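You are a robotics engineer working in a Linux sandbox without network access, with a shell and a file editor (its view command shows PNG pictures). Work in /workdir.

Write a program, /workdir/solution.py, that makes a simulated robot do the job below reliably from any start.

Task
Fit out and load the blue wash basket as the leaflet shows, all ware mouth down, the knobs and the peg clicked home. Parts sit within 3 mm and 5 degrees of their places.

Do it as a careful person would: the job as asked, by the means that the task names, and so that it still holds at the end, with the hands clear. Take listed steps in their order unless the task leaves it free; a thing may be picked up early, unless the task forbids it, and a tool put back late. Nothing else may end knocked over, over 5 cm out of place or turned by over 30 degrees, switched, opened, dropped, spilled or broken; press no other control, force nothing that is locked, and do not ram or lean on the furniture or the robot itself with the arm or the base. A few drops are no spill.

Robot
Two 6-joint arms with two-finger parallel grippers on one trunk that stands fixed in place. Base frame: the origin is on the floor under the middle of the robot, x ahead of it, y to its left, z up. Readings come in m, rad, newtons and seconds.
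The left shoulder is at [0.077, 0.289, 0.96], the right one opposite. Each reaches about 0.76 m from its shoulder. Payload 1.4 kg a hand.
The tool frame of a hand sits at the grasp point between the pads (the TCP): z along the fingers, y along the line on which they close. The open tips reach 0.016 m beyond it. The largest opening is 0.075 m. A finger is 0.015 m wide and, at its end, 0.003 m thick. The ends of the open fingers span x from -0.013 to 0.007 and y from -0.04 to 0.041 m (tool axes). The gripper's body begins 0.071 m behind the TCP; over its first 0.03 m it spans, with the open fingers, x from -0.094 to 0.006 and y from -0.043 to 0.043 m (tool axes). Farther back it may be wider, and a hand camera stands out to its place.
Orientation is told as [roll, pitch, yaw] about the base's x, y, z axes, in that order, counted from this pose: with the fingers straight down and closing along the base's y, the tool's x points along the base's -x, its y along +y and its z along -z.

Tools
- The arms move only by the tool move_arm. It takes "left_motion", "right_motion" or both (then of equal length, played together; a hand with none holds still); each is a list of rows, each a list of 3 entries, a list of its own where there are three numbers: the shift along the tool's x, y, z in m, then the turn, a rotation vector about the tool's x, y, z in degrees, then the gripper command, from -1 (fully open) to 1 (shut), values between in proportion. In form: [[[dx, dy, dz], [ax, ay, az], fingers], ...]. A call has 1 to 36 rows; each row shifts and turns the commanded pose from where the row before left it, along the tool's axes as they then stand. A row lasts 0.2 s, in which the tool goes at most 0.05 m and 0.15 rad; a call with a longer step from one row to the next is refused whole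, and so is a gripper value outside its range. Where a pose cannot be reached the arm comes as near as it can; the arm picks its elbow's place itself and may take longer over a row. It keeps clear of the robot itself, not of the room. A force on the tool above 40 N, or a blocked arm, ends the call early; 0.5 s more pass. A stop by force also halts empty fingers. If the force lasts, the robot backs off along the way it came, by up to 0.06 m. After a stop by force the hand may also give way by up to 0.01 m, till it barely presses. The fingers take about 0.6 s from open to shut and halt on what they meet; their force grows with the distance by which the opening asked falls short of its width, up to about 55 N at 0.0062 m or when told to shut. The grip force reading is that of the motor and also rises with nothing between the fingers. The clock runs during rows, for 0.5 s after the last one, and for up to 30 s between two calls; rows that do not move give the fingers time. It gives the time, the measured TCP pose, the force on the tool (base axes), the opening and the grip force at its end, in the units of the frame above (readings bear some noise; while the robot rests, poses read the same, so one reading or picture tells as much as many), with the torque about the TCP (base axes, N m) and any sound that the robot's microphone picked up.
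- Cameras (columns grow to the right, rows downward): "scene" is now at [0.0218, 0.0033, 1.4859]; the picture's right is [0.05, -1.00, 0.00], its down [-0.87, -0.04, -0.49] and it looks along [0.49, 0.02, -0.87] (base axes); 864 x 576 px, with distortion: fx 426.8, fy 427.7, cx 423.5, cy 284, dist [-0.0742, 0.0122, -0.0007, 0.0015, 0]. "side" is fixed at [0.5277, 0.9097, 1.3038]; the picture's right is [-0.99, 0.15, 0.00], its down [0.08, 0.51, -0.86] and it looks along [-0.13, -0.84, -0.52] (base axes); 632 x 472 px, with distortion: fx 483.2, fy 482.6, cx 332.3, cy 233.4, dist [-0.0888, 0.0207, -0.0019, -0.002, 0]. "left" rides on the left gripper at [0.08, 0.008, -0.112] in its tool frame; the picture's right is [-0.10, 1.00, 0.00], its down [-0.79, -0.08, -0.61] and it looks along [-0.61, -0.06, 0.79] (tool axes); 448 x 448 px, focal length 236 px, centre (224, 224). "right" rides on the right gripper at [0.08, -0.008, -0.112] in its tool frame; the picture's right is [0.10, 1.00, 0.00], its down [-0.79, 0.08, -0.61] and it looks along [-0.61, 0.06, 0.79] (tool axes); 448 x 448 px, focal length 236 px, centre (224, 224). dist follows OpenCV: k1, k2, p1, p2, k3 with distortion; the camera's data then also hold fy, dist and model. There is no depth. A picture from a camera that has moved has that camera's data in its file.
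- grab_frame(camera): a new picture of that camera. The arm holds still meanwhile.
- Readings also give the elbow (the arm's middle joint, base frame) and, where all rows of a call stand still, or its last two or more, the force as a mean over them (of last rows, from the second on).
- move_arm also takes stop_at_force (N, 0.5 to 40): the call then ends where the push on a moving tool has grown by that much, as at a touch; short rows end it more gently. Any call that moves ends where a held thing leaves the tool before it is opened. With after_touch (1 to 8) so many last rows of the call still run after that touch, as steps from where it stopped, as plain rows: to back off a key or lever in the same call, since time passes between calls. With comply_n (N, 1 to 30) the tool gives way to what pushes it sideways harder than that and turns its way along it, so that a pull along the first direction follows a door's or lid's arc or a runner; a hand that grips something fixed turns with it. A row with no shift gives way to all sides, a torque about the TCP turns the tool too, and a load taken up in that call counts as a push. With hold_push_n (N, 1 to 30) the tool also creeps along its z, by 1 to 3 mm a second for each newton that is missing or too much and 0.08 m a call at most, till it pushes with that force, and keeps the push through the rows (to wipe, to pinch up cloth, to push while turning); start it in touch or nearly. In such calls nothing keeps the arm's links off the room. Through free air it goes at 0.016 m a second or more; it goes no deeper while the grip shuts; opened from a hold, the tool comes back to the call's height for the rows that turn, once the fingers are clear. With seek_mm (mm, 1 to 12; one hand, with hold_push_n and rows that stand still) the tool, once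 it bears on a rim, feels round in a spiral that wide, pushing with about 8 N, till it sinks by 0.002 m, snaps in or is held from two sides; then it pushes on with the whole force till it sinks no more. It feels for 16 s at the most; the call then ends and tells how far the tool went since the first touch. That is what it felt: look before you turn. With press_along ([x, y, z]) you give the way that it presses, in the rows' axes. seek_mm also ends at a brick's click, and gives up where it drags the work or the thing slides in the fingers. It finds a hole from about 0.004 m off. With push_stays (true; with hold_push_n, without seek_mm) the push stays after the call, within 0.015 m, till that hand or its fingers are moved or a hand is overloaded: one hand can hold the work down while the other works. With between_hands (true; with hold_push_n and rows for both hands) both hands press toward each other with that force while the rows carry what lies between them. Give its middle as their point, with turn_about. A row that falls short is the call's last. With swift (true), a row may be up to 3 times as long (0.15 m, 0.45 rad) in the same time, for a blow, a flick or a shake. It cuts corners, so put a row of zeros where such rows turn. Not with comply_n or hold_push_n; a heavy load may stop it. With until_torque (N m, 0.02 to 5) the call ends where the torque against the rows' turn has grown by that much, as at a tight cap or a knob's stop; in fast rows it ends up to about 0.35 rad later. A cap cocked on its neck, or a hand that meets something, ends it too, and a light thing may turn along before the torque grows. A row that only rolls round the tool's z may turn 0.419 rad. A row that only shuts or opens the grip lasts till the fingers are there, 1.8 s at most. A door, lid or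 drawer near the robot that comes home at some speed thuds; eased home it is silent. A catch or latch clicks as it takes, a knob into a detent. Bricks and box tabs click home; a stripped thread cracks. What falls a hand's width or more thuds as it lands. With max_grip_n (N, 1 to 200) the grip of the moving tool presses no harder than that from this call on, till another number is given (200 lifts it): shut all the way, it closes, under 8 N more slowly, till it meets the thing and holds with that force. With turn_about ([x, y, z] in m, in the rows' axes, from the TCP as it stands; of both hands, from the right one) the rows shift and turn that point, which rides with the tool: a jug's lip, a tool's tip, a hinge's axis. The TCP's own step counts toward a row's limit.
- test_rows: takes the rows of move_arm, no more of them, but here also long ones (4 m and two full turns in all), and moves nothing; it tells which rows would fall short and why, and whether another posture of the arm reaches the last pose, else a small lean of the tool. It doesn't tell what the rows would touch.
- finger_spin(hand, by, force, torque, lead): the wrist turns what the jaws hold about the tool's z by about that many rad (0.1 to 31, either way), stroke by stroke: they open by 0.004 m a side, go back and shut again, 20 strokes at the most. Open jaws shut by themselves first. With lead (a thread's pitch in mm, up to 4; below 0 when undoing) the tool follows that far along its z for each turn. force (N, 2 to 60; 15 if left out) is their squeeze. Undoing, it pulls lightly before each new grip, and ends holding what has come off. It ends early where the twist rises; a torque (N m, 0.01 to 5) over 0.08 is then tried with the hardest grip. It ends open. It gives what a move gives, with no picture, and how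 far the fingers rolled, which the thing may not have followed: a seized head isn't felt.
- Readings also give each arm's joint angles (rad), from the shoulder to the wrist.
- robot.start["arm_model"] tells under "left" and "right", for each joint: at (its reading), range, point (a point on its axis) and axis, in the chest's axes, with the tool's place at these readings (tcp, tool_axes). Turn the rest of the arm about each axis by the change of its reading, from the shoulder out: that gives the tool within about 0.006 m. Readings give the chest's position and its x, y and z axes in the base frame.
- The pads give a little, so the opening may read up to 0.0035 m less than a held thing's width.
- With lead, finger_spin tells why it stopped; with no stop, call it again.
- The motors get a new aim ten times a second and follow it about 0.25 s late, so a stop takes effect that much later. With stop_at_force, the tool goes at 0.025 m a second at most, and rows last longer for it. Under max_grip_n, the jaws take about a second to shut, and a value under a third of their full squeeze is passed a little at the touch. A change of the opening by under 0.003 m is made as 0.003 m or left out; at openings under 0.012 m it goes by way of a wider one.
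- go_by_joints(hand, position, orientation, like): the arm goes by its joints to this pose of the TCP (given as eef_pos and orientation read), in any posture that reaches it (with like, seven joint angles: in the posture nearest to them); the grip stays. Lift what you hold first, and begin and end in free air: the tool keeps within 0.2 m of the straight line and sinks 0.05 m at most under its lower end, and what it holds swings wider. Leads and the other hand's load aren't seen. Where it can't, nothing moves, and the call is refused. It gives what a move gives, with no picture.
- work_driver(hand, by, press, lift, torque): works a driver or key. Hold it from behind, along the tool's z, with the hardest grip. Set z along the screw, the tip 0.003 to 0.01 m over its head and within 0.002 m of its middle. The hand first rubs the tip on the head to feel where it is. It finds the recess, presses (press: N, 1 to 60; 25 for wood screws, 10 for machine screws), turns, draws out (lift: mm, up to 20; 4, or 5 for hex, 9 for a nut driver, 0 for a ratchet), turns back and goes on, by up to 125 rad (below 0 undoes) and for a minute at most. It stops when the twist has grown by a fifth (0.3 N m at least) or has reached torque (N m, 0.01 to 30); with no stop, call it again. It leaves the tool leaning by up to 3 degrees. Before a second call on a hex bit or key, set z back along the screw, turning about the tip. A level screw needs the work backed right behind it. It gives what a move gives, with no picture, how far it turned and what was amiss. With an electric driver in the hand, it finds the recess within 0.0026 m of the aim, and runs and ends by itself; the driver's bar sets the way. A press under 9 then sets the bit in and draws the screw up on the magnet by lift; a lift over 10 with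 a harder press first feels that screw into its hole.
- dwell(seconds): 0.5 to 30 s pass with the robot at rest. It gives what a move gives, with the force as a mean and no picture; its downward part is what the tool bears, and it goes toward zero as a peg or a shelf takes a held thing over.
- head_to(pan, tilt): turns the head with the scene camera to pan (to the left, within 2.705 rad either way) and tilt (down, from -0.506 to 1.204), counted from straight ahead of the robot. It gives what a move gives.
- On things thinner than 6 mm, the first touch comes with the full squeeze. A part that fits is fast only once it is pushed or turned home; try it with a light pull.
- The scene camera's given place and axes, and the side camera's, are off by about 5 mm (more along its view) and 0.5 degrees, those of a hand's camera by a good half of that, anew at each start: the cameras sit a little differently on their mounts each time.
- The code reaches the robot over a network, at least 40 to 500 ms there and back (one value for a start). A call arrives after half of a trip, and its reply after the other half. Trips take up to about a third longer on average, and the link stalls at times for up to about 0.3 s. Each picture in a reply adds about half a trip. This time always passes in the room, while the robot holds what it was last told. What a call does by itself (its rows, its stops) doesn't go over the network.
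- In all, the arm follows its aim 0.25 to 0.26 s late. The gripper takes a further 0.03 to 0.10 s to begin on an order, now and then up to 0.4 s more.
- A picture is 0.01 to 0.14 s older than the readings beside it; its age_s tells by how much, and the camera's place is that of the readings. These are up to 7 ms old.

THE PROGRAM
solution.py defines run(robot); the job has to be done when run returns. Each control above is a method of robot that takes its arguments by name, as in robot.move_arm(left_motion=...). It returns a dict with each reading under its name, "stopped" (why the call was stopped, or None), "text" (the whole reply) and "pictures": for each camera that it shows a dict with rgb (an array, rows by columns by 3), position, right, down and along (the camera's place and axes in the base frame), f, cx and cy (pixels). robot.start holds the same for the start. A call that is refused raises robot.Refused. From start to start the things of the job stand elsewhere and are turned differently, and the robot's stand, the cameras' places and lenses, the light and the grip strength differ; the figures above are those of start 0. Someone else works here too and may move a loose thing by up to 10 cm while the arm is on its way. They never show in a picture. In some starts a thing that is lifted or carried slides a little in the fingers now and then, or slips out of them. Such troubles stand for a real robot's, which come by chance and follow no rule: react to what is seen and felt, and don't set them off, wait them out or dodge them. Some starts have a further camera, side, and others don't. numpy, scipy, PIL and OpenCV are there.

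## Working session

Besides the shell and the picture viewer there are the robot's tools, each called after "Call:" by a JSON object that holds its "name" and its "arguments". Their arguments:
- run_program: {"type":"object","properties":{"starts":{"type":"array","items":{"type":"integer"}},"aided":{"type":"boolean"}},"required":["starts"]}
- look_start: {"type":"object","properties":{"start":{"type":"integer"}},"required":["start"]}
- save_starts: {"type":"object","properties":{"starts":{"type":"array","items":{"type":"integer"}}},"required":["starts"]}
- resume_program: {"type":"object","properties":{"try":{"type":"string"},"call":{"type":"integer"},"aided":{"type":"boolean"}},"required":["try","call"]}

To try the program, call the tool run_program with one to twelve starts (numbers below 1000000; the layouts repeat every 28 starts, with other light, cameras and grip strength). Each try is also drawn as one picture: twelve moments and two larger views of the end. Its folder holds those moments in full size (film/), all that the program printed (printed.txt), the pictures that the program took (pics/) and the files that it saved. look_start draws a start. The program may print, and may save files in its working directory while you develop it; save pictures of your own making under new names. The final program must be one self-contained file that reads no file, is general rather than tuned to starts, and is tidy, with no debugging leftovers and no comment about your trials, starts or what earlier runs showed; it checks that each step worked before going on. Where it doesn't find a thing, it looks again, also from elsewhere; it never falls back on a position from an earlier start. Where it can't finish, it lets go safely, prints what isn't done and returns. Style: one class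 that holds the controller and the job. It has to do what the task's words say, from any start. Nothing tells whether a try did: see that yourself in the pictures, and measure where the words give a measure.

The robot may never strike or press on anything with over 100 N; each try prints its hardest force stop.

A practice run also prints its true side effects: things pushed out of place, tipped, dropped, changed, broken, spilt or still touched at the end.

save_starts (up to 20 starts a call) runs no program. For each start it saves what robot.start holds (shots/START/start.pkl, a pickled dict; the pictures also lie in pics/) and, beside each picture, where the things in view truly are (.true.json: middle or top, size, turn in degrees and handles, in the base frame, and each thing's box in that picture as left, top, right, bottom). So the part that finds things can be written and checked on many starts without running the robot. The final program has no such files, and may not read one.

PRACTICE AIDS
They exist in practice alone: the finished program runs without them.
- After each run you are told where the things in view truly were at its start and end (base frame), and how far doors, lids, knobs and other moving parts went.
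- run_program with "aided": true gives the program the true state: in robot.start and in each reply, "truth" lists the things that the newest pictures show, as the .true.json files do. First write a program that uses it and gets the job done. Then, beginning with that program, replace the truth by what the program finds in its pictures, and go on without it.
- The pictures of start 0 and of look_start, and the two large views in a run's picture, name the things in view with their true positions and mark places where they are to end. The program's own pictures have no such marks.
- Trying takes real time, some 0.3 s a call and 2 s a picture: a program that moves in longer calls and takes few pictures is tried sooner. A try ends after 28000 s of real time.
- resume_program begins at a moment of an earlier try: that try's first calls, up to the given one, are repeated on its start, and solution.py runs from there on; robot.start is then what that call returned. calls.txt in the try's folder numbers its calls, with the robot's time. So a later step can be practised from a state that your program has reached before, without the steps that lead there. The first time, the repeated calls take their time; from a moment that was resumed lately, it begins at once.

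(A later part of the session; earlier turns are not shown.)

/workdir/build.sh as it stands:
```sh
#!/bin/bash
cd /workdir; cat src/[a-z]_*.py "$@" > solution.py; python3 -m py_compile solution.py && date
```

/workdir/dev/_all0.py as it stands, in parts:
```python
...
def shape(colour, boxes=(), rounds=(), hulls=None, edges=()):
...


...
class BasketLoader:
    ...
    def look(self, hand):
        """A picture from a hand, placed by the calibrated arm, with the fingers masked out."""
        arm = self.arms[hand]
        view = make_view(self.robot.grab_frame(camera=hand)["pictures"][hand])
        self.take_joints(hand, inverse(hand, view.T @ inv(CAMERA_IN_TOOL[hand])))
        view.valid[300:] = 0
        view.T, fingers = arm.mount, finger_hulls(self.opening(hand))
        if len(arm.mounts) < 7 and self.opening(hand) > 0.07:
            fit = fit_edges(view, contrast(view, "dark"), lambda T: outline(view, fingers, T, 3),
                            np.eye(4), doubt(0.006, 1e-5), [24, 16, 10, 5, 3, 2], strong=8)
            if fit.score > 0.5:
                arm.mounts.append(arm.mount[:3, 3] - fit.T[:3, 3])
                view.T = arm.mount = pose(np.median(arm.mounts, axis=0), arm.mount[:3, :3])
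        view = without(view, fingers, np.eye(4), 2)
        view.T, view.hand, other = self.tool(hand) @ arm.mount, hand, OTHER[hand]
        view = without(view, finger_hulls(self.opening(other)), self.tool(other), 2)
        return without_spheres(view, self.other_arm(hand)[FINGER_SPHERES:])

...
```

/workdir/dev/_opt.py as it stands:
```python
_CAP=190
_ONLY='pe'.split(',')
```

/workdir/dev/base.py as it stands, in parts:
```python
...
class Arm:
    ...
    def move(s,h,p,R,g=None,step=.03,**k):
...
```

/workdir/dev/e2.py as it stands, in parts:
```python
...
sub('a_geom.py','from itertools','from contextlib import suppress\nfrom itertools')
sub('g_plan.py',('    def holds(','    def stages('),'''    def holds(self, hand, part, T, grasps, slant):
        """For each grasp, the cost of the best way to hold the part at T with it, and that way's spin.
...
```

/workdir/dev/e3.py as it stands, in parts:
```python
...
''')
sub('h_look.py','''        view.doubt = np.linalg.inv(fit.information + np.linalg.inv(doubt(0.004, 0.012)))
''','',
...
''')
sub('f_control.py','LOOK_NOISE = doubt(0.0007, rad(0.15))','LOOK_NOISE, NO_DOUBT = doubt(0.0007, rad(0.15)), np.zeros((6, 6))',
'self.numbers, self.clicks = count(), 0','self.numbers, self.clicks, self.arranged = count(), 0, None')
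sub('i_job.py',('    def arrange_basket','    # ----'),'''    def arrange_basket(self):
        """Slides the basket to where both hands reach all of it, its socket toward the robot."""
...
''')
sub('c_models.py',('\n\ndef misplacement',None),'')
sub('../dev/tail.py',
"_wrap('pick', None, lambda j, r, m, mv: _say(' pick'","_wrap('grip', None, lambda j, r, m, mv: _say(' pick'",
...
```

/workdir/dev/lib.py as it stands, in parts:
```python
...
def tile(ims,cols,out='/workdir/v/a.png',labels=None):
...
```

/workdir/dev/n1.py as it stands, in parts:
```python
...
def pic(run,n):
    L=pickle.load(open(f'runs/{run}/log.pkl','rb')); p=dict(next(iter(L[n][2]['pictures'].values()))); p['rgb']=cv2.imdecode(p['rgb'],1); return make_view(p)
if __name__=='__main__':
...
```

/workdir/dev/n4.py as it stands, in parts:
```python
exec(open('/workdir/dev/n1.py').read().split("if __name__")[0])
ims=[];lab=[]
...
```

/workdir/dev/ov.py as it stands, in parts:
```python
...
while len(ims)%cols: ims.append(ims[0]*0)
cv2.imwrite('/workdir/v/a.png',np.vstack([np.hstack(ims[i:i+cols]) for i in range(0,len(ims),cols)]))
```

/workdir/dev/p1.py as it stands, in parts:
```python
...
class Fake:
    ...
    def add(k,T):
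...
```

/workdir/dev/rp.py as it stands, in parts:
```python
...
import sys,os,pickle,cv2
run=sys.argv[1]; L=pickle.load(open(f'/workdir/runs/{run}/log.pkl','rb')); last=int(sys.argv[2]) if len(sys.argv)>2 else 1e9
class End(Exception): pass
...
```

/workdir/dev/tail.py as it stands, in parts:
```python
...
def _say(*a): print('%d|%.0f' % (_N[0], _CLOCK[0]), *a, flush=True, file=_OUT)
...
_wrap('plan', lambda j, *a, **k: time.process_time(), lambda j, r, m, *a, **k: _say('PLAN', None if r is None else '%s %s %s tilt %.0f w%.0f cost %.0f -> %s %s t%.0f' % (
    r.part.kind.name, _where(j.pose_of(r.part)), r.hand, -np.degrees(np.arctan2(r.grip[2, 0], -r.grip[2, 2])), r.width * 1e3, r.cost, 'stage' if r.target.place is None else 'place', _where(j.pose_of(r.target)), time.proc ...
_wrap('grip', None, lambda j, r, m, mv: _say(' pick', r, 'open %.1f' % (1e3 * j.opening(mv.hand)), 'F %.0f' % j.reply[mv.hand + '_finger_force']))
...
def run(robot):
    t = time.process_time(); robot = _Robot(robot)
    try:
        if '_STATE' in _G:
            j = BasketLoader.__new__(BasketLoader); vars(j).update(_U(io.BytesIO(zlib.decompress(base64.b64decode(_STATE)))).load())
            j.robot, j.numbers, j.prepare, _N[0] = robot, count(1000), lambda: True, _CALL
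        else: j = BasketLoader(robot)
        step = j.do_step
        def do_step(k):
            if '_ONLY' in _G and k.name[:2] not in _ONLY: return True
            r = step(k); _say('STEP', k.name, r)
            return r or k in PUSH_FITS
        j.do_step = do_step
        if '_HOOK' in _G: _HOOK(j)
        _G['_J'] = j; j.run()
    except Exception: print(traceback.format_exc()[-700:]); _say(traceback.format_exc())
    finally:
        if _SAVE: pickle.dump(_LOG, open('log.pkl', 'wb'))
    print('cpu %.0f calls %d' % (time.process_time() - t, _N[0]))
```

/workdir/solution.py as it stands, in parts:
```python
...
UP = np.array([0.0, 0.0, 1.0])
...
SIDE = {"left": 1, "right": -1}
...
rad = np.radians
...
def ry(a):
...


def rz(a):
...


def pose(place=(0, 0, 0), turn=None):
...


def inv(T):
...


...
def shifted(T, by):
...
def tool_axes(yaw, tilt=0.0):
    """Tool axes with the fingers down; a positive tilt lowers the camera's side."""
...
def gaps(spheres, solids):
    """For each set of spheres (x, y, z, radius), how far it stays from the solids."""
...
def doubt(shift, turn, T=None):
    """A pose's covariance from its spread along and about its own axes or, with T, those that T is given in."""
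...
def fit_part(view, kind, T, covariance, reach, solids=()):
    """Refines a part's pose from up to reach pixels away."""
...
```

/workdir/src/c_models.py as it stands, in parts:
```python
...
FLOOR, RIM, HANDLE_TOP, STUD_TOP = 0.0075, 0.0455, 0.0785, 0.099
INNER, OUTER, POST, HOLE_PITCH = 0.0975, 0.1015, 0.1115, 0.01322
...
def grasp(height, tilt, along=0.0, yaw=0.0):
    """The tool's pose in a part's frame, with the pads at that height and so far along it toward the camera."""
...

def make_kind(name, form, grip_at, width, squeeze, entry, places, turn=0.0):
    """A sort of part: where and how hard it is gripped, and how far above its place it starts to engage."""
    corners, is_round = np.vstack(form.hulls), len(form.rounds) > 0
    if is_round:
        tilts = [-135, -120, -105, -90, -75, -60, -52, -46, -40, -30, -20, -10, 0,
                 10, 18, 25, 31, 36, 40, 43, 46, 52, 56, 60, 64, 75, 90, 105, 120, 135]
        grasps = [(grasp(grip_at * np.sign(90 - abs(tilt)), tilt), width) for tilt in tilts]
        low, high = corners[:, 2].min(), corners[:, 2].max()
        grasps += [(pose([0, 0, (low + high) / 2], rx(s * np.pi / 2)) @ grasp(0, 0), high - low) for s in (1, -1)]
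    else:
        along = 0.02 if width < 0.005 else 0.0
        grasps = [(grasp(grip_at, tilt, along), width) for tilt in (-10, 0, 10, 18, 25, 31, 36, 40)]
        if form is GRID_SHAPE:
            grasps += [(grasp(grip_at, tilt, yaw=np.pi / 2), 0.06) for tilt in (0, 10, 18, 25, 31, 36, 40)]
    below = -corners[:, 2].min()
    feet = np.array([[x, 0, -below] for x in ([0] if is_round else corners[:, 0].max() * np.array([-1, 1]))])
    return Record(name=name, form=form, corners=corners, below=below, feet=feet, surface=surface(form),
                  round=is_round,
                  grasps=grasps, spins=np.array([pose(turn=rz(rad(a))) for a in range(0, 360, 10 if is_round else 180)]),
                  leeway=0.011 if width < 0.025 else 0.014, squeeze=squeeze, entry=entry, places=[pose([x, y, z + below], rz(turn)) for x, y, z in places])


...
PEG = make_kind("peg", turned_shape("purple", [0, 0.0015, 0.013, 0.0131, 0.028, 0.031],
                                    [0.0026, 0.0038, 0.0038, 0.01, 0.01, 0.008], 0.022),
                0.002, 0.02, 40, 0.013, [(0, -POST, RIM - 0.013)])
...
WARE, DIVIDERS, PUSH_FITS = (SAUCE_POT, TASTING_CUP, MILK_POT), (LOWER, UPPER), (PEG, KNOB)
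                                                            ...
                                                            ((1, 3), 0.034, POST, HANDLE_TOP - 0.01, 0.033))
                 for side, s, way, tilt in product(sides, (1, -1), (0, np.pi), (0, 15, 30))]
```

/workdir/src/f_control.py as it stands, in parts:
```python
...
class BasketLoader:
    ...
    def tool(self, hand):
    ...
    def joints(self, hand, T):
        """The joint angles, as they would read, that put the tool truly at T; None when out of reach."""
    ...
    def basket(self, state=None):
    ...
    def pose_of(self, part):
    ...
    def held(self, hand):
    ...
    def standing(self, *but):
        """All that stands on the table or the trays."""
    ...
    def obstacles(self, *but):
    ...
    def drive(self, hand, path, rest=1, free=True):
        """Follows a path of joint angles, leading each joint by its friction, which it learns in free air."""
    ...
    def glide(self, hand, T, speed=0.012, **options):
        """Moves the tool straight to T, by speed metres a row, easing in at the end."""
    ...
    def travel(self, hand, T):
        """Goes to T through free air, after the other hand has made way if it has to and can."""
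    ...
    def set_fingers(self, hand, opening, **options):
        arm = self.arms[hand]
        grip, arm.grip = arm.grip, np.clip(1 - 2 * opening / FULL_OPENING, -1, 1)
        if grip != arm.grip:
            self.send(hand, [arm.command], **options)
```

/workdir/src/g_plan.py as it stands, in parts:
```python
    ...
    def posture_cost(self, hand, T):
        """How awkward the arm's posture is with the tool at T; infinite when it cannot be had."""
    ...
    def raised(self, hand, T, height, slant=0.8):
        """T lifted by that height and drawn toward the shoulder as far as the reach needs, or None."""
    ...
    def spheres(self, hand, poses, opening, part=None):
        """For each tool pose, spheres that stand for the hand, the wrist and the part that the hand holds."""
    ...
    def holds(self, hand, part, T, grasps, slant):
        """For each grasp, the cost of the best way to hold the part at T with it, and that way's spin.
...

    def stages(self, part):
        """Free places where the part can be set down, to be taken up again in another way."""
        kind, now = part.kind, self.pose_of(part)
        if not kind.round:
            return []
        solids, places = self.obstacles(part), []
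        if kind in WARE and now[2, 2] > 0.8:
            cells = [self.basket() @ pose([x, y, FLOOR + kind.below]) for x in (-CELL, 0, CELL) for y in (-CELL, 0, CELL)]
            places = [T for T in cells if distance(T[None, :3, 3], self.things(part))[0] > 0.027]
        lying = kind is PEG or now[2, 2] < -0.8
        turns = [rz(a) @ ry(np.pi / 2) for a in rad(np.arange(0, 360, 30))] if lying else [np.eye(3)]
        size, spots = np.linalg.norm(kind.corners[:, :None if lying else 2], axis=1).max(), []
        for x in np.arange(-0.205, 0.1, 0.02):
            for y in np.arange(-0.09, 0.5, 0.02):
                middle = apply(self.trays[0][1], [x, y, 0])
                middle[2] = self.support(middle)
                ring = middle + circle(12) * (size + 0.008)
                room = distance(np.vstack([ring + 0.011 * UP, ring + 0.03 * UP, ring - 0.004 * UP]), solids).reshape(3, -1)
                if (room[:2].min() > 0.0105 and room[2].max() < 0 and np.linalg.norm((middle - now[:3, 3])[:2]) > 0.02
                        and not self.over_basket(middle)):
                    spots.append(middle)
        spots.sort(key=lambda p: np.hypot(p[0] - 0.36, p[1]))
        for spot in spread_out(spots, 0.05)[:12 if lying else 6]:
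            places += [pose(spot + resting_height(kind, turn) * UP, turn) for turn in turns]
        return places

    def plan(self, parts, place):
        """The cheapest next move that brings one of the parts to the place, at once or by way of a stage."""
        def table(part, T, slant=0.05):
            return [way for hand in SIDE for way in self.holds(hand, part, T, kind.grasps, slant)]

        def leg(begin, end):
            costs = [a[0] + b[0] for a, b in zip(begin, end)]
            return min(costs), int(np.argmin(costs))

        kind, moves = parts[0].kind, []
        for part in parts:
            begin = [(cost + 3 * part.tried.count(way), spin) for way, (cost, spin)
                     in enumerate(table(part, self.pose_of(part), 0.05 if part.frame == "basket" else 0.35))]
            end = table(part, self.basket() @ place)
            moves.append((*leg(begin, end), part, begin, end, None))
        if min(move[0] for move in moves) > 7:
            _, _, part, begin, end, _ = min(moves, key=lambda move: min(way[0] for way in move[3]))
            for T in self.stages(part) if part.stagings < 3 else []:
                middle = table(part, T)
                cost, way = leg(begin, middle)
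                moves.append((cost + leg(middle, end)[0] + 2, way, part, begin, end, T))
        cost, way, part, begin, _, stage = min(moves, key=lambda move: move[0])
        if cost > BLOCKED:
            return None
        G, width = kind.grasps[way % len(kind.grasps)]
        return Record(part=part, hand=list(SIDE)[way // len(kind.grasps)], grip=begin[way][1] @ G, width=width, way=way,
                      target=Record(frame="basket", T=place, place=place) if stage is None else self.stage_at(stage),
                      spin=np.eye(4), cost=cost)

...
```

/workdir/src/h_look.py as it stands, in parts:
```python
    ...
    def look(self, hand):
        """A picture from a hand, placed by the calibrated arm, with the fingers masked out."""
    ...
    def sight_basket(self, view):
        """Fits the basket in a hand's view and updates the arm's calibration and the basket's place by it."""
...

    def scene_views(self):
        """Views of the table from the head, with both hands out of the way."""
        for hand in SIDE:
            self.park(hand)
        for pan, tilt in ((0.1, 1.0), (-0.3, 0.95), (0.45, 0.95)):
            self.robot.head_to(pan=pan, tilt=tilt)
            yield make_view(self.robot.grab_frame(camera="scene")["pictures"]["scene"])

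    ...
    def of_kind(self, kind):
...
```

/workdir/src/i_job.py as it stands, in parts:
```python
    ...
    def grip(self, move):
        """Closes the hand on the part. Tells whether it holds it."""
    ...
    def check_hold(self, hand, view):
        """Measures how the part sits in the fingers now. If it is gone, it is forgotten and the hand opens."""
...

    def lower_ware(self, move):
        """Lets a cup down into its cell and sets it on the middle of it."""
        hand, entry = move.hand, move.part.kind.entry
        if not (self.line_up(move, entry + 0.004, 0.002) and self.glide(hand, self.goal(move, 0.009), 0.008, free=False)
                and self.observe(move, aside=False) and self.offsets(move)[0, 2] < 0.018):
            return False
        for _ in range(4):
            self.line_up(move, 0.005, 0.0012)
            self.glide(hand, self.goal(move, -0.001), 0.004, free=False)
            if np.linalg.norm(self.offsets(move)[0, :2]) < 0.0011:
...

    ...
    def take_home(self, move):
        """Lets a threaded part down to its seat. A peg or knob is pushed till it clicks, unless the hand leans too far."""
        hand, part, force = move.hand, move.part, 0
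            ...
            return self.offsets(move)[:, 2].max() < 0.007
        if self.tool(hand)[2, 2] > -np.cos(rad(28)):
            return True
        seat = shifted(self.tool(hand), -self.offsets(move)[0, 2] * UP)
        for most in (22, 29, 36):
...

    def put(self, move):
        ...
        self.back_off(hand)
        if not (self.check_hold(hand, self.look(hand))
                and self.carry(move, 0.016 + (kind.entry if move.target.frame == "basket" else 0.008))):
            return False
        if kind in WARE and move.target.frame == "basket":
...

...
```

```bash
cd /workdir; cat dev/n1.py | head -20; cat > dev/pv.py <<'E'
# pv.py RUN cols scale N[:x,y,w,h] ... raw pictures by call number (hand pictures turned upright)
import sys,pickle,cv2,numpy as np
run,cols,sc=sys.argv[1],int(sys.argv[2]),float(sys.argv[3]); ims=[]; logs={}
for n in sys.argv[4:]:
    n,*crop=n.split(':'); run,n=n.split('/') if '/' in n else (run,n); n=int(n)
    if run not in logs: logs[run]=pickle.load(open(f'/workdir/runs/{run}/log.pkl','rb'))
    L=logs[run]; off=0
    while not L[n-off][2].get('pictures'): off+=1
    c,p=list(L[n-off][2]['pictures'].items())[0]; im=cv2.imdecode(p['rgb'],1)[...,::-1]
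    if c!='scene': im=im[::-1,::-1]
    if crop: x,y,w,h=map(int,crop[0].split(',')); im=im[y:y+h,x:x+w]
    im=(255*(im/255.)**0.75).astype(np.uint8)
    im=cv2.resize(np.ascontiguousarray(im),None,fx=sc,fy=sc,interpolation=cv2.INTER_CUBIC if sc>1 else cv2.INTER_AREA); cv2.putText(im,str(n-off)+c[0],(3,14),0,.5,(0,255,255),1); ims.append(im)
H=max(i.shape[0] for i in ims); W=max(i.shape[1] for i in ims); ims=[cv2.copyMakeBorder(i,0,H-i.shape[0],0,W-i.shape[1],0) for i in ims]
while len(ims)%cols: ims.append(ims[0]*0)
cv2.imwrite('/workdir/v/a.png',np.vstack([np.hstack(ims[i:i+cols]) for i in range(0,len(ims),cols)]))
E
python3 dev/pv.py 016_start89 2 1.2 86:0,128,448,320 87:0,128,448,320 016_start91/91:0,128,448,320 110:0,128,448,320
```

```text
exec(open('/workdir/dev/lib.py').read())
from scipy.optimize import minimize
def pic(run,n):
    L=pickle.load(open(f'runs/{run}/log.pkl','rb')); p=dict(next(iter(L[n][2]['pictures'].values()))); p['rgb']=cv2.imdecode(p['rgb'],1); return make_view(p)
if __name__=='__main__':
  ims=[]
  for run,n,uv in (('014_start58',64,(221,190)),('014_start58',71,(221,200)),('014_start58',74,(221,200)),('014_start65',101,(221,195))):
    v=pic(run,n); c=v.rgb[uv[1]-36:uv[1]+36,uv[0]-24:uv[0]+26][::-1,::-1]; im=(255*(cv2.resize(c,None,fx=6,fy=6,interpolation=cv2.INTER_CUBIC).clip(0,255)/255)**.6).astype(np.uint8)
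    for y in range(0,im.shape[0],30):
        for x in range(0,im.shape[1],30): cv2.circle(im,(x,y),1,(0,255,255),-1)
    ims.append(im)
  tile(ims,4)
```

View /workdir/v/a.png

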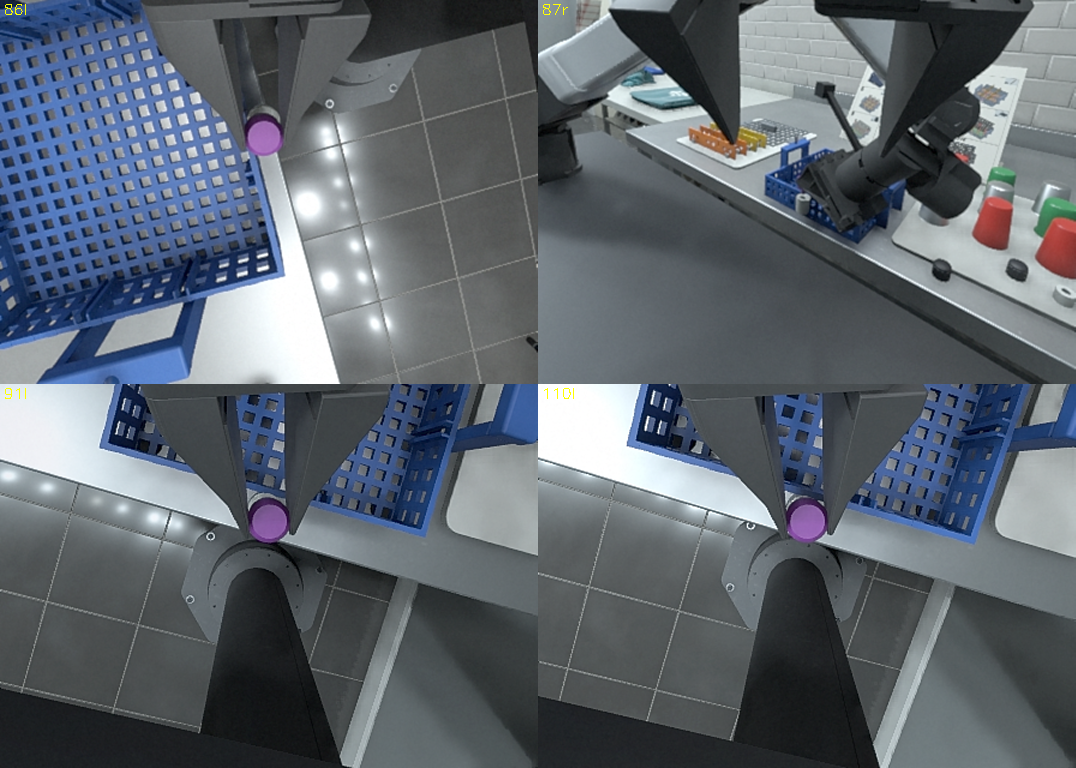

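```bash
cd /workdir; cat dev/h2.py; for s in 93 96 97 104 91 99 105 86; do echo == $s; grep -E 'examine|search|   knob' runs/016_start$s/dbg.txt | grep -i knob | cut -c1-110 | head -6; done; python3 -c "
import json,glob
f=sorted(glob.glob('shots/9/pics/*scene*.true.json')+glob.glob('shots/9/*scene*.true.json'))
d=json.load(open(f[0])); 
for t in (d if isinstance(d,list) else d.get('things',d)): print({k:v for k,v in t.items() if k in('name','centre','size','top')})"
```

```text
def _HOOK(j):
    p = j.prepare
    def prepare():
        r = p()
        if len(j.of_kind(KNOB)) < 2: j.search(KNOB)
        for part in j.of_kind(KNOB): j.examine(part)
        return r
    j.prepare = prepare
== 93
6|10    knob [ 405 -176  758] ax[  0   0 100]
6|10    knob [ 355 -213  750] ax[  0   0 100]
43|102  examine knob True [ 403 -180  758] ax[  0   0 100] 
47|116  examine knob True [ 347 -218  752] ax[-97  25  -4] 
== 96
6|11    knob [357 -91 750] ax[  0   0 100]
6|11    knob [ 357 -145  750] ax[  0   0 100]
55|129  examine knob True [357 -90 750] ax[  0   0 100] 
59|144  examine knob True [ 357 -144  753] ax[-99 -14  10] 
== 97
6|10    knob [ 281 -157  758] ax[  0   0 100]
6|10    knob [252 -53 750] ax[  0   0 100]
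48|114  examine knob True [ 285 -161  758] ax[  0   0 100] 
52|124  examine knob True [251 -57 753] ax[-97  25  -4] 
== 104
6|11    knob [ 409 -258  758] ax[  0   0 100]
6|11    knob [ 368 -116  750] ax[  0   0 100]
43|98  examine knob True [ 405 -259  758] ax[  0   0 100] 
47|110  examine knob True [ 364 -115  752] ax[-41  91  -6] 
== 91
8|21    knob [ 367 -112  758] ax[  0   0 100]
8|21    knob [ 515 -290  750] ax[  0   0 100]
45|115  examine knob True [ 368 -115  758] ax[  0   0 100] 
49|134  examine knob True [ 515 -292  753] ax[  0 -38  93] 
== 99
6|11    knob [ 316 -126  750] ax[  0   0 100]
6|11    knob [ 314 -248  758] ax[  0   0 100]
43|101  examine knob True [ 313 -130  753] ax[-35   1  94] 
47|116  examine knob True [ 314 -258  754] ax[-27  22  94] 
== 105
6|11    knob [ 372 -181  750] ax[  0   0 100]
6|11    knob [ 372 -238  750] ax[  0   0 100]
43|110  examine knob True [ 367 -183  753] ax[-26  16  95] 
47|126  examine knob True [ 367 -241  754] ax[-14  30  94] 
== 86
6|10    knob [ 413 -125  758] ax[  0   0 100]
6|10    knob [418 -14 750] ax[  0   0 100]
43|106  examine knob True [ 406 -127  758] ax[  0   0 100] 
47|117  examine knob True [413 -15 750] ax[  0   0 100] 
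{'name': 'wash basket', 'centre': [0.463, 0.037, 0.789], 'size': [0.243, 0.223, 0.099]}
{'name': 'lower divider', 'centre': [0.413, 0.355, 0.767], 'size': [0.194, 0.003, 0.038]}
{'name': 'upper divider', 'centre': [0.481, 0.354, 0.767], 'size': [0.194, 0.003, 0.038]}
{'name': 'lower divider', 'centre': [0.447, 0.355, 0.767], 'size': [0.194, 0.003, 0.038]}
{'name': 'upper divider', 'centre': [0.515, 0.354, 0.767], 'size': [0.194, 0.003, 0.038]}
{'name': 'sauce pot', 'centre': [0.568, -0.26, 0.779], 'size': [0.053, 0.05, 0.062]}
{'name': 'sauce pot', 'centre': [0.485, -0.177, 0.779], 'size': [0.053, 0.05, 0.062]}
{'name': 'sauce pot', 'centre': [0.651, -0.343, 0.779], 'size': [0.053, 0.05, 0.062]}
{'name': 'tasting cup', 'centre': [0.485, -0.343, 0.781], 'size': [0.051, 0.048, 0.066]}
{'name': 'tasting cup', 'centre': [0.651, -0.177, 0.781], 'size': [0.051, 0.048, 0.066]}
{'name': 'tasting cup', 'centre': [0.485, -0.26, 0.781], 'size': [0.051, 0.048, 0.066]}
{'name': 'milk pot', 'centre': [0.568, -0.343, 0.779], 'size': [0.05, 0.048, 0.061]}
{'name': 'milk pot', 'centre': [0.568, -0.177, 0.779], 'size': [0.05, 0.048, 0.061]}
{'name': 'milk pot', 'centre': [0.651, -0.26, 0.779], 'size': [0.05, 0.048, 0.061]}
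{'name': 'hold-down grid', 'centre': [0.696, 0.368, 0.761], 'size': [0.245, 0.176, 0.026]}
{'name': 'lock knob', 'centre': [0.41, -0.177, 0.758], 'size': [0.024, 0.023, 0.02]}
```

```bash
cd /workdir; cat > dev/k1.py <<'E'
exec(open('/workdir/dev/n1.py').read().split("if __name__")[0])
import re
ims=[]
for s,n in ((93,47),(96,59),(97,52),(104,47),(91,49),(99,47),(105,47),(86,47)):
    run=f'016_start{s}'; L=pickle.load(open(f'runs/{run}/log.pkl','rb'))
    line=[l for l in open(f'runs/{run}/dbg.txt') if l.startswith(f'{n}|') and 'examine' in l][0]
    p=np.array([int(x) for x in re.findall(r'-?\d+',line.split('True')[1])[:3]])/1e3
    ks=[k for k in range(n,0,-1) if L[k][0]=='grab_frame'][:2]
    for k in ks[::-1]:
        v=pic(run,k); m=(cv2.GaussianBlur(v.rgb,(0,0),4).mean(2)); 
        sub=m[170:275,175:275]; y,x=np.unravel_index(sub.argmin(),sub.shape); y+=170; x+=175
        c=v.rgb[y-36:y+36,x-36:x+36][::-1,::-1]; im=(255*(cv2.resize(c,None,fx=3.4,fy=3.4,interpolation=cv2.INTER_CUBIC).clip(0,255)/255)**.5).astype(np.uint8); cv2.putText(im,f'{s}/{k}',(3,14),0,.5,(255,255,0),1); ims.append(im)
tile(ims,4)
E
OMP_NUM_THREADS=1 python3 dev/k1.py
```

```text
(no output)
```

View /workdir/v/a.png

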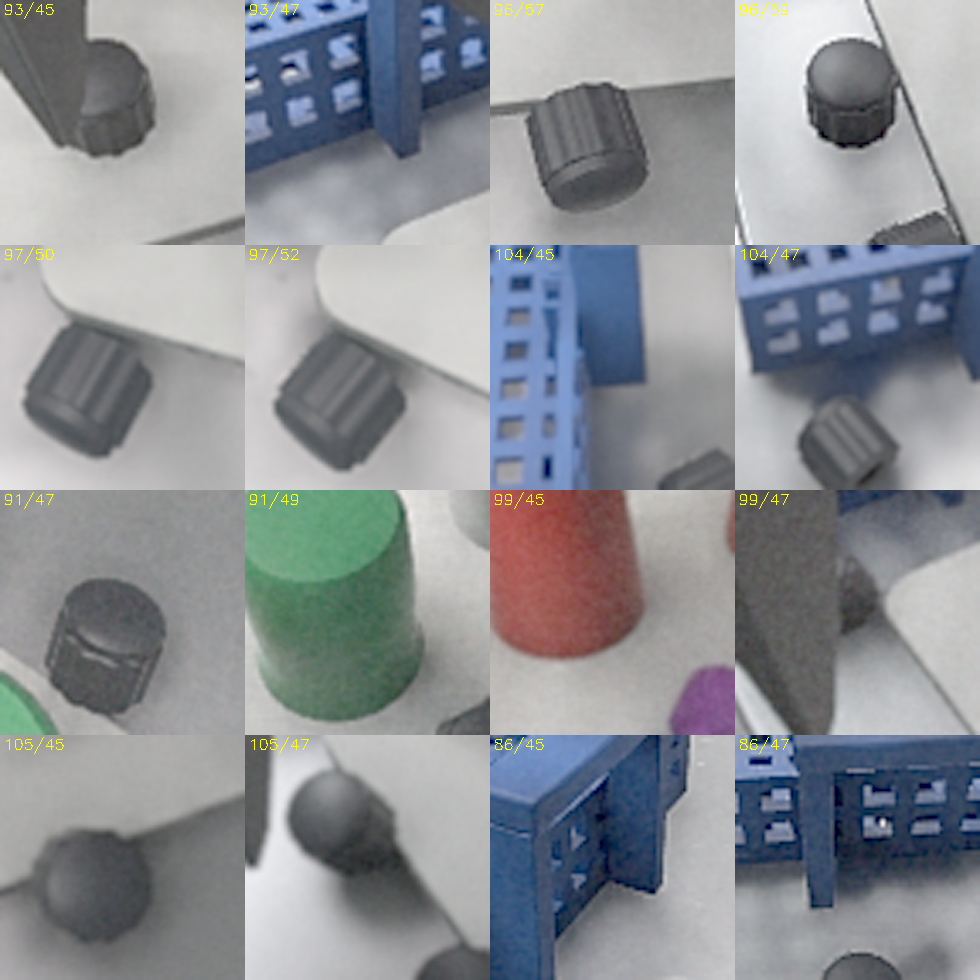

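```bash
cd /workdir; cp -r src dev/src_c5; cat dev/ed.py; cat dev.sh; cat dev/p3.py; sed -n 1,30p dev/p1.py
```

```text
def sub(p,*pairs):
    p='/workdir/src/'+p; s=open(p).read()
    for a,b in zip(pairs[::2],pairs[1::2]):
        if isinstance(a,tuple):
            i=s.index(a[0]); k=s.index(a[1],i) if a[1] else len(s); s=s[:i]+b+s[k:]
        else:
            assert a in s,(p,a); s=s.replace(a,b)
    open(p,'w').write(s)
#!/bin/bash
# [CAP=n] [HOOK=file] dev.sh [only-list|all] [run-dir call]
cd /workdir; echo "_CAP=${CAP:-900}" > dev/_opt.py
[ -n "$1" ] && [ "$1" != all ] && echo "_ONLY='$1'.split(',')" >> dev/_opt.py
[ -n "$2" ] && python3 -c "
import base64,zlib,sys
print('_STATE=%r;_CALL=$3'%base64.b64encode(zlib.compress(open('runs/$2/st%04d.pkl'%$3,'rb').read())))" >> dev/_opt.py
./build.sh dev/_opt.py $HOOK dev/tail.py
from p1 import *
for s in map(int,sys.argv[1:]):
  for seed in (0,1):
    t=time.time(); j=world(s,np.random.default_rng(s+100*seed)); goal=pose(j.basket_spot([-np.pi/2],np.array([.25,0,TABLE])),rz(-np.pi/2)); j.state[18:]=[*goal[:2,3],yaw_of(goal)]
    k=PEG; p=j.of_kind(k)[0]; out=[s,(p.T[:2,3]-j.trays[0][1][:2,3]).round(3),round(np.degrees(np.arctan2(p.T[1,2],p.T[0,2])))]
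    for i in range(4):
            if not j.open_places(k): break
            m=j.plan([p],j.open_places(k)[0])
            if m is None: out.append('FAIL'); break
            tilt=np.degrees(np.arctan2(np.hypot(*m.grip[:2,2]),-m.grip[2,2]))*np.sign(-m.grip[2,0]); T=j.pose_of(m.target)
            out.append('%s%d:%.0f%s'%(m.hand[0],round(tilt),m.cost,'' if m.target.place is not None else '>%s %d'%((T[:2,3]-j.trays[0][1][:2,3]).round(3),np.degrees(np.arctan2(T[1,2],T[0,2])))))
            j.set_pose(m.part,j.pose_of(m.target)); m.part.place=m.target.place; m.part.stagings+=m.target.place is None
    print(*out,'t%.0f'%(time.time()-t),flush=True)
from lib import *
import json
class Fake:
    start=pickle.load(open('shots/0/start.pkl','rb'))
NAME={'grid':'hold-down grid','knob':'lock knob'}
def world(s,rng):
    th={}
    for f in glob.glob(f'shots/{s}/pics/*.true.json'):
        for t in json.load(open(f))['things']: th[(t['name'],tuple(t['centre']))]=t
    th=list(th.values()); j=BasketLoader(Fake); b=truths(th,'wash basket')[0]@pose([0,.01,0]); j.state[18:]=[*b[:2,3],yaw_of(b)]
    def add(k,T):
        p=Record(number=next(j.numbers),kind=k,covariance=doubt(.002,.01),place=None,examined=True,stagings=0,tried=[],clicked=False); j.set_pose(p,T); j.parts.append(p)
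    for k in STEPS:
        for T in truths(th,NAME.get(k.name,k.name)): add(k,T)
    j.place_trays(); W=j.trays[0][1]
    for k,n in ((PEG,1),(KNOB,1)):
        while 1:
            p=apply(W,[rng.uniform(-.225,-.13),rng.uniform(-.11,.06),0]); p[2]=j.support(p)+.01
            if distance(p[None]+[0,0,.005],j.things()+j.fixtures)[0]>.021 and distance(p[None],j.trays)[0]>.0095: break
        add(k,pose(p,rz(rng.uniform(0,6.28))@ry(np.pi/2) if k is PEG else None))
    return j
if __name__=='__main__':
  for s in map(int,sys.argv[1:]):
    t=time.time(); j=world(s,np.random.default_rng(s)); goal=pose(j.basket_spot([-np.pi/2],np.array([.25,0,TABLE])),rz(-np.pi/2)); r=j.basket_route(goal)
    out=[s,goal[:2,3].round(3),'route %d room %.0f'%(len(r),1e3*j.basket_room(r).min())]; j.state[18:]=[*goal[:2,3],yaw_of(goal)]
    for k in STEPS:
        out.append('|'+k.name[:2])
        for i in range(8):
            if not j.open_places(k): break
            m=j.plan([p for p in j.of_kind(k) if p.place is None],j.open_places(k)[0])
```

```bash
cd /workdir; cat > /tmp/e.py <<'E'
import sys; sys.path.insert(0,'/workdir/dev')
from ed import sub
sub('c_models.py',
'''def make_kind(''','''def grip_tilt(G):
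    """The tilt in degrees of a grasp across a part's axis; not a number for one along it."""
    return np.degrees(np.arctan2(-G[2, 0], -G[2, 2])) if abs(G[2, 1]) < 0.5 else np.nan


def make_kind(''',
'''for side, s, way, tilt in product(sides, (1, -1), (0, np.pi), (0, 15, 30))]''',
'''for side, s, way, tilt in product(sides, (1, -1), (0, np.pi), (0, 15, 30))]

# The tilts of a grasp in which a peg or knob can be pushed home, and plain spots on the basket's walls, x into the wall.
PUSH_TILTS, PIN_LENGTH = (-3, 26), 0.022
WALL_SPOTS = [(pose(turn=rz(side * np.pi / 2)) @ pose([out, along, RIM - 0.006], rz(turn)), out > INNER)
              for side in range(4) for out, turn, alongs in ((INNER, 0, (-0.055, 0, 0.055)), (OUTER, np.pi, (-0.075, 0.075)))
              for along in alongs if out == INNER or side != 3]''')
sub('f_control.py','''        if grip != arm.grip:''','''        if options or grip != arm.grip:''')
sub('g_plan.py',
('    def stages(self, part):','        solids, places = self.obstacles'),
'''    def stroke(self, hand, held):
        """The cost and the tool's poses of the best sweep against a wall that swings a peg, held so, toward the fingers' line."""
        tilt, B, choices = grip_tilt(inv(held)), self.basket(), []
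        way = np.sign(tilt - 10)
        for (spot, outside), lean in product(WALL_SPOTS, range(-30, 41, 5)):
            slope = way * (tilt - lean)
            if 5 < slope <= 52:
                arc = [(-0.0035 - PIN_LENGTH * np.sin(a), 0, PIN_LENGTH * np.cos(a)) for a in rad(np.linspace(slope, 0, 7))]
                path = [B @ spot @ pose(head, tool_axes(np.pi * (way > 0), rad(lean))) @ pose(-held[:3, 3])
                        for head in [np.add(arc[0], [-0.01, 0, 0])] + arc]
                choices.append((max(self.posture_cost(hand, T) for T in path[::7]) + abs(lean - 10) / 10
                                + max(0, slope - 40) / 10 + 2 * outside, path))
        solids = self.obstacles(*self.of_kind(PEG))
        for cost, path in sorted(choices, key=lambda choice: choice[0]):
            if cost < np.inf and self.raised(hand, path[0], 0.03, 0) is not None and gaps(
                    self.spheres(hand, path[::2] + path[-1:], 0.02), solids).min() > 0.003:
                return cost, path
        return np.inf, None

    def endings(self, part, place):
        """For each hand and grasp, the cost of seating the part with it, as holds gives it."""
        ways = []
        for hand in SIDE:
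            direct = self.holds(hand, part, self.basket() @ place, part.kind.grasps, 0.05)
            for way, (G, _) in zip(direct, part.kind.grasps):
                if part.kind in PUSH_FITS and not PUSH_TILTS[0] < grip_tilt(G) < PUSH_TILTS[1]:
                    way = (self.stroke(hand, inv(G))[0] + 2 if part.kind is PEG else np.inf, None)
                ways.append(way)
        return ways

    def stages(self, part):
        """Free places where the part can be set down, to be taken up again in another way."""
        kind, now = part.kind, self.pose_of(part)
        if not kind.round:
            return []
''',
'''            end = table(part, self.basket() @ place)
''','''            end = self.endings(part, place)
''',
'''        if min(move[0] for move in moves) > 7:''','''        if min(move[0] for move in moves) > (25 if kind is PEG else 7):''')
sub('i_job.py',
'''    def lower_ware(self, move):''','''    def swing_peg(self, move):
        """Turns the peg in a light grip, by its pin against a wall of the basket, till it points along the fingers."""
        hand, part = move.hand, move.part
        for _ in range(5):
            if PUSH_TILTS[0] < grip_tilt(inv(part.T)) < PUSH_TILTS[1]:
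                return True
            path = self.stroke(hand, part.T)[1]
            if path is None or not self.travel(hand, shifted(path[0], 0.03 * UP)):
                return False
            view = self.look(hand)
            if not self.check_hold(hand, view):
                return False
            self.sight_basket(view)
            path = self.stroke(hand, part.T)[1]
            if path is None or not self.glide(hand, path[0]):
                return False
            self.set_fingers(hand, 0, max_grip_n=3)
            self.drive(hand, [self.joints(hand, T) for T in path], free=False)
            self.set_fingers(hand, 0, max_grip_n=PEG.squeeze)
            self.look(hand)
            self.glide(hand, shifted(path[-3], 0.035 * UP), free=False)
            view = self.look(hand)
            self.refit_held(view, part, rad(np.arange(-20, 61, 8)), path[-1])
            if not self.check_hold(hand, view):
                return False
        return False

    def lower_ware(self, move):''',
'''        if not (self.check_hold(hand, self.look(hand))
''','''        if not (self.check_hold(hand, self.look(hand))
                and (kind is not PEG or move.target.place is None or self.swing_peg(move))
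''',
'''        if self.tool(hand)[2, 2] > -np.cos(rad(28)):
            return True
''','',
'''A peg or knob is pushed till it clicks, unless the hand leans too far.''','''A peg or knob is pushed till it clicks.''')
sub('h_look.py','''    def scene_views(self):''','''    def refit_held(self, view, part, angles, tool):
        """Finds how a part has swung in the fingers, from where it would hang straight down with the tool at that pose."""
        straight = -grip_tilt(inv(part.T)) + grip_tilt(tool)
        fits = []
        for angle in angles:
            T = self.tool(part.frame) @ pose(part.T[:3, 3], ry(rad(straight) - np.sign(straight) * angle) @ part.T[:3, :3])
            fits.append(fit_part(view, part.kind, T, doubt([0.003, 0.0005, 0.003], [0.02, 0.1, 0.02], inv(self.tool(part.frame)) @ T), 11, self.standing(part)))
        best = max(fits, key=lambda fit: fit.score * fit.count)
        _say('   R', straight, [(round(grip_tilt(inv(f.T) @ self.tool(part.frame))), round(f.score, 2), int(f.count)) for f in fits])
        part.T, part.covariance = inv(self.tool(part.frame)) @ best.T, best.covariance + doubt(0.0005, 0.02)
        _say('  swung', grip_tilt(inv(part.T)), part.T[:3, 3] * 1e3)

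    def scene_views(self):''')
sub('../dev/tail.py','''    except Exception: print(traceback.format_exc()[-700:]); _say(traceback.format_exc())''',
'''    except Exception as e: str(e) != 'cap' and print(traceback.format_exc()[-500:]); _say(traceback.format_exc()[-600:] if str(e) != 'cap' else 'CAP')''',
'''-np.degrees(np.arctan2(r.grip[2, 0], -r.grip[2, 2]))''','grip_tilt(r.grip)')
E
python3 /tmp/e.py; ./build.sh; export OMP_NUM_THREADS=1; python3 - <<'E'
exec(open('/workdir/solution.py').read())
G=grasp(0.002,30); print(grip_tilt(G), grip_tilt(pose(turn=tool_axes(1,rad(20)))))
T=inv(G); print(grip_tilt(inv(pose(T[:3,3],ry(rad(10))@T[:3,:3]))))
E
sed -i 's/tilt=np.degrees(np.arctan2(np.hypot(\*m.grip\[:2,2\]),-m.grip\[2,2\]))\*np.sign(-m.grip\[2,0\])/tilt=np.nan_to_num(grip_tilt(m.grip),nan=999)/' dev/p3.py; PYTHONPATH=dev python3 dev/p3.py 0 2 3 4 5 6 7 9 10 11 12 13
```

```text
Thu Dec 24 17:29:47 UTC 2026
29.999999999999996 20.0
39.99999999999999Traceback (most recent call last):
  File "/workdir/dev/p3.py", line 1, in <module>
    from p1 import *
  File "/workdir/dev/p1.py", line 1, in <module>
    from lib import *
  File "/workdir/dev/lib.py", line 2, in <module>
    _f='/workdir/dev/_all%d.py'%(os.getpid()%4); _s=''.join(open(f).read() for f in sorted(glob.glob('/workdir/src/[a-z]_*.py'))); open(_f,'w').write(_s); exec(compile(_s,_f,'exec'),globals())
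                                                                                                                                                           ~~~~^^^^^^^^^^^^^^^^^^^^^^^^^^^^^^^^^
  File "/workdir/dev/_all0.py", line 6, in <module>
    import cv2
ModuleNotFoundError: No module named 'cv2'
```

```bash
cd /workdir; export OMP_NUM_THREADS=1; python3 dev/p3.py 0 2 3 4 5 6 7 9 10 11 12 13
```

```text
0 [-0.221 -0.107] -67 r75:8 t5
0 [-0.146 -0.009] 104 r75:8 t5
2 [-0.168  0.014] 68 r90:10 t4
2 [-0.21 -0.01] -64 r64:12 t4
3 [-0.217 -0.07 ] -72 r90:8 t3
3 [-0.195 -0.072] 65 r75:8 t3
4 [-0.135 -0.023] -9 r999:10>[-0.165 -0.03 ] 119 l-40:6 t24
4 [-0.145  0.008] 78 r90:9 t5
5 [-0.149  0.027] -175 l-40:7 t4
5 [-0.164  0.059] 35 r90:12 t4
6 [-0.174 -0.052] 133 l-40:6 t4
6 [-0.132 -0.103] 44 r999:10>[-0.165 -0.01 ] 150 l-40:6 t16
7 [-0.167  0.039] -81 r75:8 t5
7 [-0.163 -0.033] -179 l75:12 t5
9 [-0.142 -0.061] -143 r-60:10 t4
9 [-0.173  0.033] -90 r90:9 t4
10 [-0.134 -0.075] -62 r75:12 t5
10 [-0.137 -0.023] -104 r75:10 t5
11 [-0.213 -0.02 ] -144 r-46:9 t4
11 [-0.212 -0.076] -178 r-75:10 t4
12 [-0.192 -0.071] -119 r-40:13 t4
12 [-0.214  0.034] -73 r64:12 t4
13 [-0.143  0.035] -68 r90:10 t6
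13 [-0.218 -0.084] 52 r75:11 t5
```

```bash
cd /workdir; CAP=100 ./dev.sh pe
```

```text
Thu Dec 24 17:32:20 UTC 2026
```

Call:
{"name": "run_program", "arguments": {"starts": [86,91,105]}}

```text
start 86: the program ran to its end; ended at 238 s after 101 calls; force stops 0; side effects: none; picture: runs/017_start86/film.png
truly, at the start (base frame, m): wash basket middle [0.504, 0.142, 0.789], turned 177.0 degrees; lower divider middle [0.416, 0.485, 0.767], turned -91.0 degrees; upper divider middle [0.484, 0.484, 0.767], turned -91.0 degrees; lower divider middle [0.45, 0.484, 0.767], turned -91.0 degrees; upper divider middle [0.518, 0.483, 0.767], turned -91.0 degrees; sauce pot middle [0.568, -0.16, 0.779], turned -90.0 degrees; sauce pot middle [0.485, -0.077, 0.779], turned -90.0 degrees; sauce pot middle [0.651, -0.243, 0.779], turned -90.0 degrees; tasting cup middle [0.485, -0.243, 0.781], turned -90.0 degrees; tasting cup middle [0.651, -0.077, 0.781], turned -90.0 degrees; tasting cup middle [0.485, -0.16, 0.781], turned -90.0 degrees; milk pot middle [0.568, -0.243, 0.779], turned -90.0 degrees; milk pot middle [0.568, -0.077, 0.779], turned -90.0 degrees; milk pot middle [0.651, -0.16, 0.779], turned -90.0 degrees; hold-down grid middle [0.631, 0.481, 0.761], turned -91.0 degrees; lock knob middle [0.407, -0.021, 0.75], turned -8.0 degrees
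truly, at the end (base frame, m): wash basket middle [0.436, 0.134, 0.789], turned -92.0 degrees; lower divider middle [0.416, 0.485, 0.767], turned -91.0 degrees; upper divider middle [0.484, 0.484, 0.767], turned -91.0 degrees; lower divider middle [0.45, 0.484, 0.767], turned -91.0 degrees; upper divider middle [0.518, 0.483, 0.767], turned -91.0 degrees; sauce pot middle [0.568, -0.16, 0.779], turned -90.0 degrees; sauce pot middle [0.485, -0.077, 0.779], turned -90.0 degrees; sauce pot middle [0.651, -0.243, 0.779], turned -90.0 degrees; tasting cup middle [0.489, -0.243, 0.781], turned -90.0 degrees; tasting cup middle [0.651, -0.077, 0.781], turned -90.0 degrees; tasting cup middle [0.485, -0.16, 0.781], turned -90.0 degrees; milk pot middle [0.568, -0.243, 0.779], turned -90.0 degrees; milk pot middle [0.568, -0.077, 0.779], turned -90.0 degrees; milk pot middle [0.651, -0.16, 0.779], turned -90.0 degrees; hold-down grid middle [0.631, 0.481, 0.761], turned -91.0 degrees; lock knob middle [0.407, -0.021, 0.75], turned -8.0 degrees
cpu 46 calls 101

start 91: the program ran to its end; ended at 273 s after 101 calls; force stops 0; side effects: wb peg is still touched; picture: runs/017_start91/film.png
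truly, at the start (base frame, m): wash basket middle [0.472, 0.168, 0.789], turned 16.0 degrees; lower divider middle [0.367, 0.488, 0.767], turned -90.0 degrees; upper divider middle [0.435, 0.488, 0.767], turned -90.0 degrees; lower divider middle [0.401, 0.488, 0.767], turned -90.0 degrees; upper divider middle [0.469, 0.488, 0.767], turned -90.0 degrees; sauce pot middle [0.518, -0.156, 0.779], turned -88.0 degrees; sauce pot middle [0.433, -0.075, 0.779], turned -88.0 degrees; sauce pot middle [0.603, -0.237, 0.779], turned -88.0 degrees; tasting cup middle [0.437, -0.241, 0.781], turned -88.0 degrees; tasting cup middle [0.599, -0.071, 0.781], turned -88.0 degrees; tasting cup middle [0.435, -0.158, 0.781], turned -88.0 degrees; milk pot middle [0.52, -0.239, 0.779], turned -88.0 degrees; milk pot middle [0.516, -0.073, 0.779], turned -88.0 degrees; milk pot middle [0.601, -0.154, 0.779], turned -88.0 degrees; hold-down grid middle [0.582, 0.488, 0.761], turned -90.0 degrees; lock knob middle [0.525, -0.293, 0.754], turned 3.0 degrees
truly, at the end (base frame, m): wash basket middle [0.401, 0.106, 0.789], turned -89.0 degrees; lower divider middle [0.367, 0.488, 0.767], turned -90.0 degrees; upper divider middle [0.435, 0.488, 0.767], turned -90.0 degrees; lower divider middle [0.401, 0.488, 0.767], turned -90.0 degrees; upper divider middle [0.469, 0.488, 0.767], turned -90.0 degrees; sauce pot middle [0.518, -0.156, 0.779], turned -88.0 degrees; sauce pot middle [0.433, -0.075, 0.779], turned -88.0 degrees; sauce pot middle [0.603, -0.237, 0.779], turned -88.0 degrees; tasting cup middle [0.437, -0.241, 0.781], turned -88.0 degrees; tasting cup middle [0.599, -0.071, 0.781], turned -88.0 degrees; tasting cup middle [0.435, -0.158, 0.781], turned -88.0 degrees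; milk pot middle [0.52, -0.239, 0.779], turned -88.0 degrees; milk pot middle [0.516, -0.073, 0.779], turned -88.0 degrees; milk pot middle [0.601, -0.154, 0.779], turned -88.0 degrees; hold-down grid middle [0.582, 0.488, 0.761], turned -90.0 degrees; lock knob middle [0.525, -0.293, 0.754], turned 3.0 degrees
cpu 58 calls 101

start 105: the program ran to its end; ended at 233 s after 101 calls; force stops 0; side effects: none; picture: runs/017_start105/film.png
truly, at the start (base frame, m): wash basket middle [0.517, 0.035, 0.789], turned 177.0 degrees; lower divider middle [0.407, 0.381, 0.767], turned -93.0 degrees; upper divider middle [0.475, 0.377, 0.767], turned -93.0 degrees; lower divider middle [0.441, 0.379, 0.767], turned -93.0 degrees; upper divider middle [0.509, 0.375, 0.767], turned -93.0 degrees; sauce pot middle [0.568, -0.26, 0.779], turned -90.0 degrees; sauce pot middle [0.485, -0.177, 0.779], turned -90.0 degrees; sauce pot middle [0.651, -0.343, 0.779], turned -90.0 degrees; tasting cup middle [0.485, -0.343, 0.781], turned -90.0 degrees; tasting cup middle [0.651, -0.177, 0.781], turned -90.0 degrees; tasting cup middle [0.485, -0.26, 0.781], turned -90.0 degrees; milk pot middle [0.568, -0.343, 0.779], turned -90.0 degrees; milk pot middle [0.568, -0.177, 0.779], turned -90.0 degrees; milk pot middle [0.651, -0.26, 0.779], turned -90.0 degrees; hold-down grid middle [0.68, 0.424, 0.761], turned -165.0 degrees; lock knob middle [0.364, -0.177, 0.754], turned -12.0 degrees
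truly, at the end (base frame, m): wash basket middle [0.433, 0.0, 0.789], turned -91.0 degrees; lower divider middle [0.407, 0.381, 0.767], turned -93.0 degrees; upper divider middle [0.475, 0.377, 0.767], turned -93.0 degrees; lower divider middle [0.441, 0.379, 0.767], turned -93.0 degrees; upper divider middle [0.509, 0.375, 0.767], turned -93.0 degrees; sauce pot middle [0.568, -0.26, 0.779], turned -90.0 degrees; sauce pot middle [0.485, -0.177, 0.779], turned -90.0 degrees; sauce pot middle [0.651, -0.343, 0.779], turned -90.0 degrees; tasting cup middle [0.485, -0.343, 0.781], turned -90.0 degrees; tasting cup middle [0.651, -0.177, 0.781], turned -90.0 degrees; tasting cup middle [0.493, -0.26, 0.781], turned -91.0 degrees; milk pot middle [0.568, -0.343, 0.779], turned -90.0 degrees; milk pot middle [0.568, -0.177, 0.779], turned -90.0 degrees; milk pot middle [0.651, -0.26, 0.779], turned -90.0 degrees; hold-down grid middle [0.68, 0.424, 0.761], turned -165.0 degrees; lock knob middle [0.364, -0.177, 0.754], turned -12.0 degrees
cpu 38 calls 101
```

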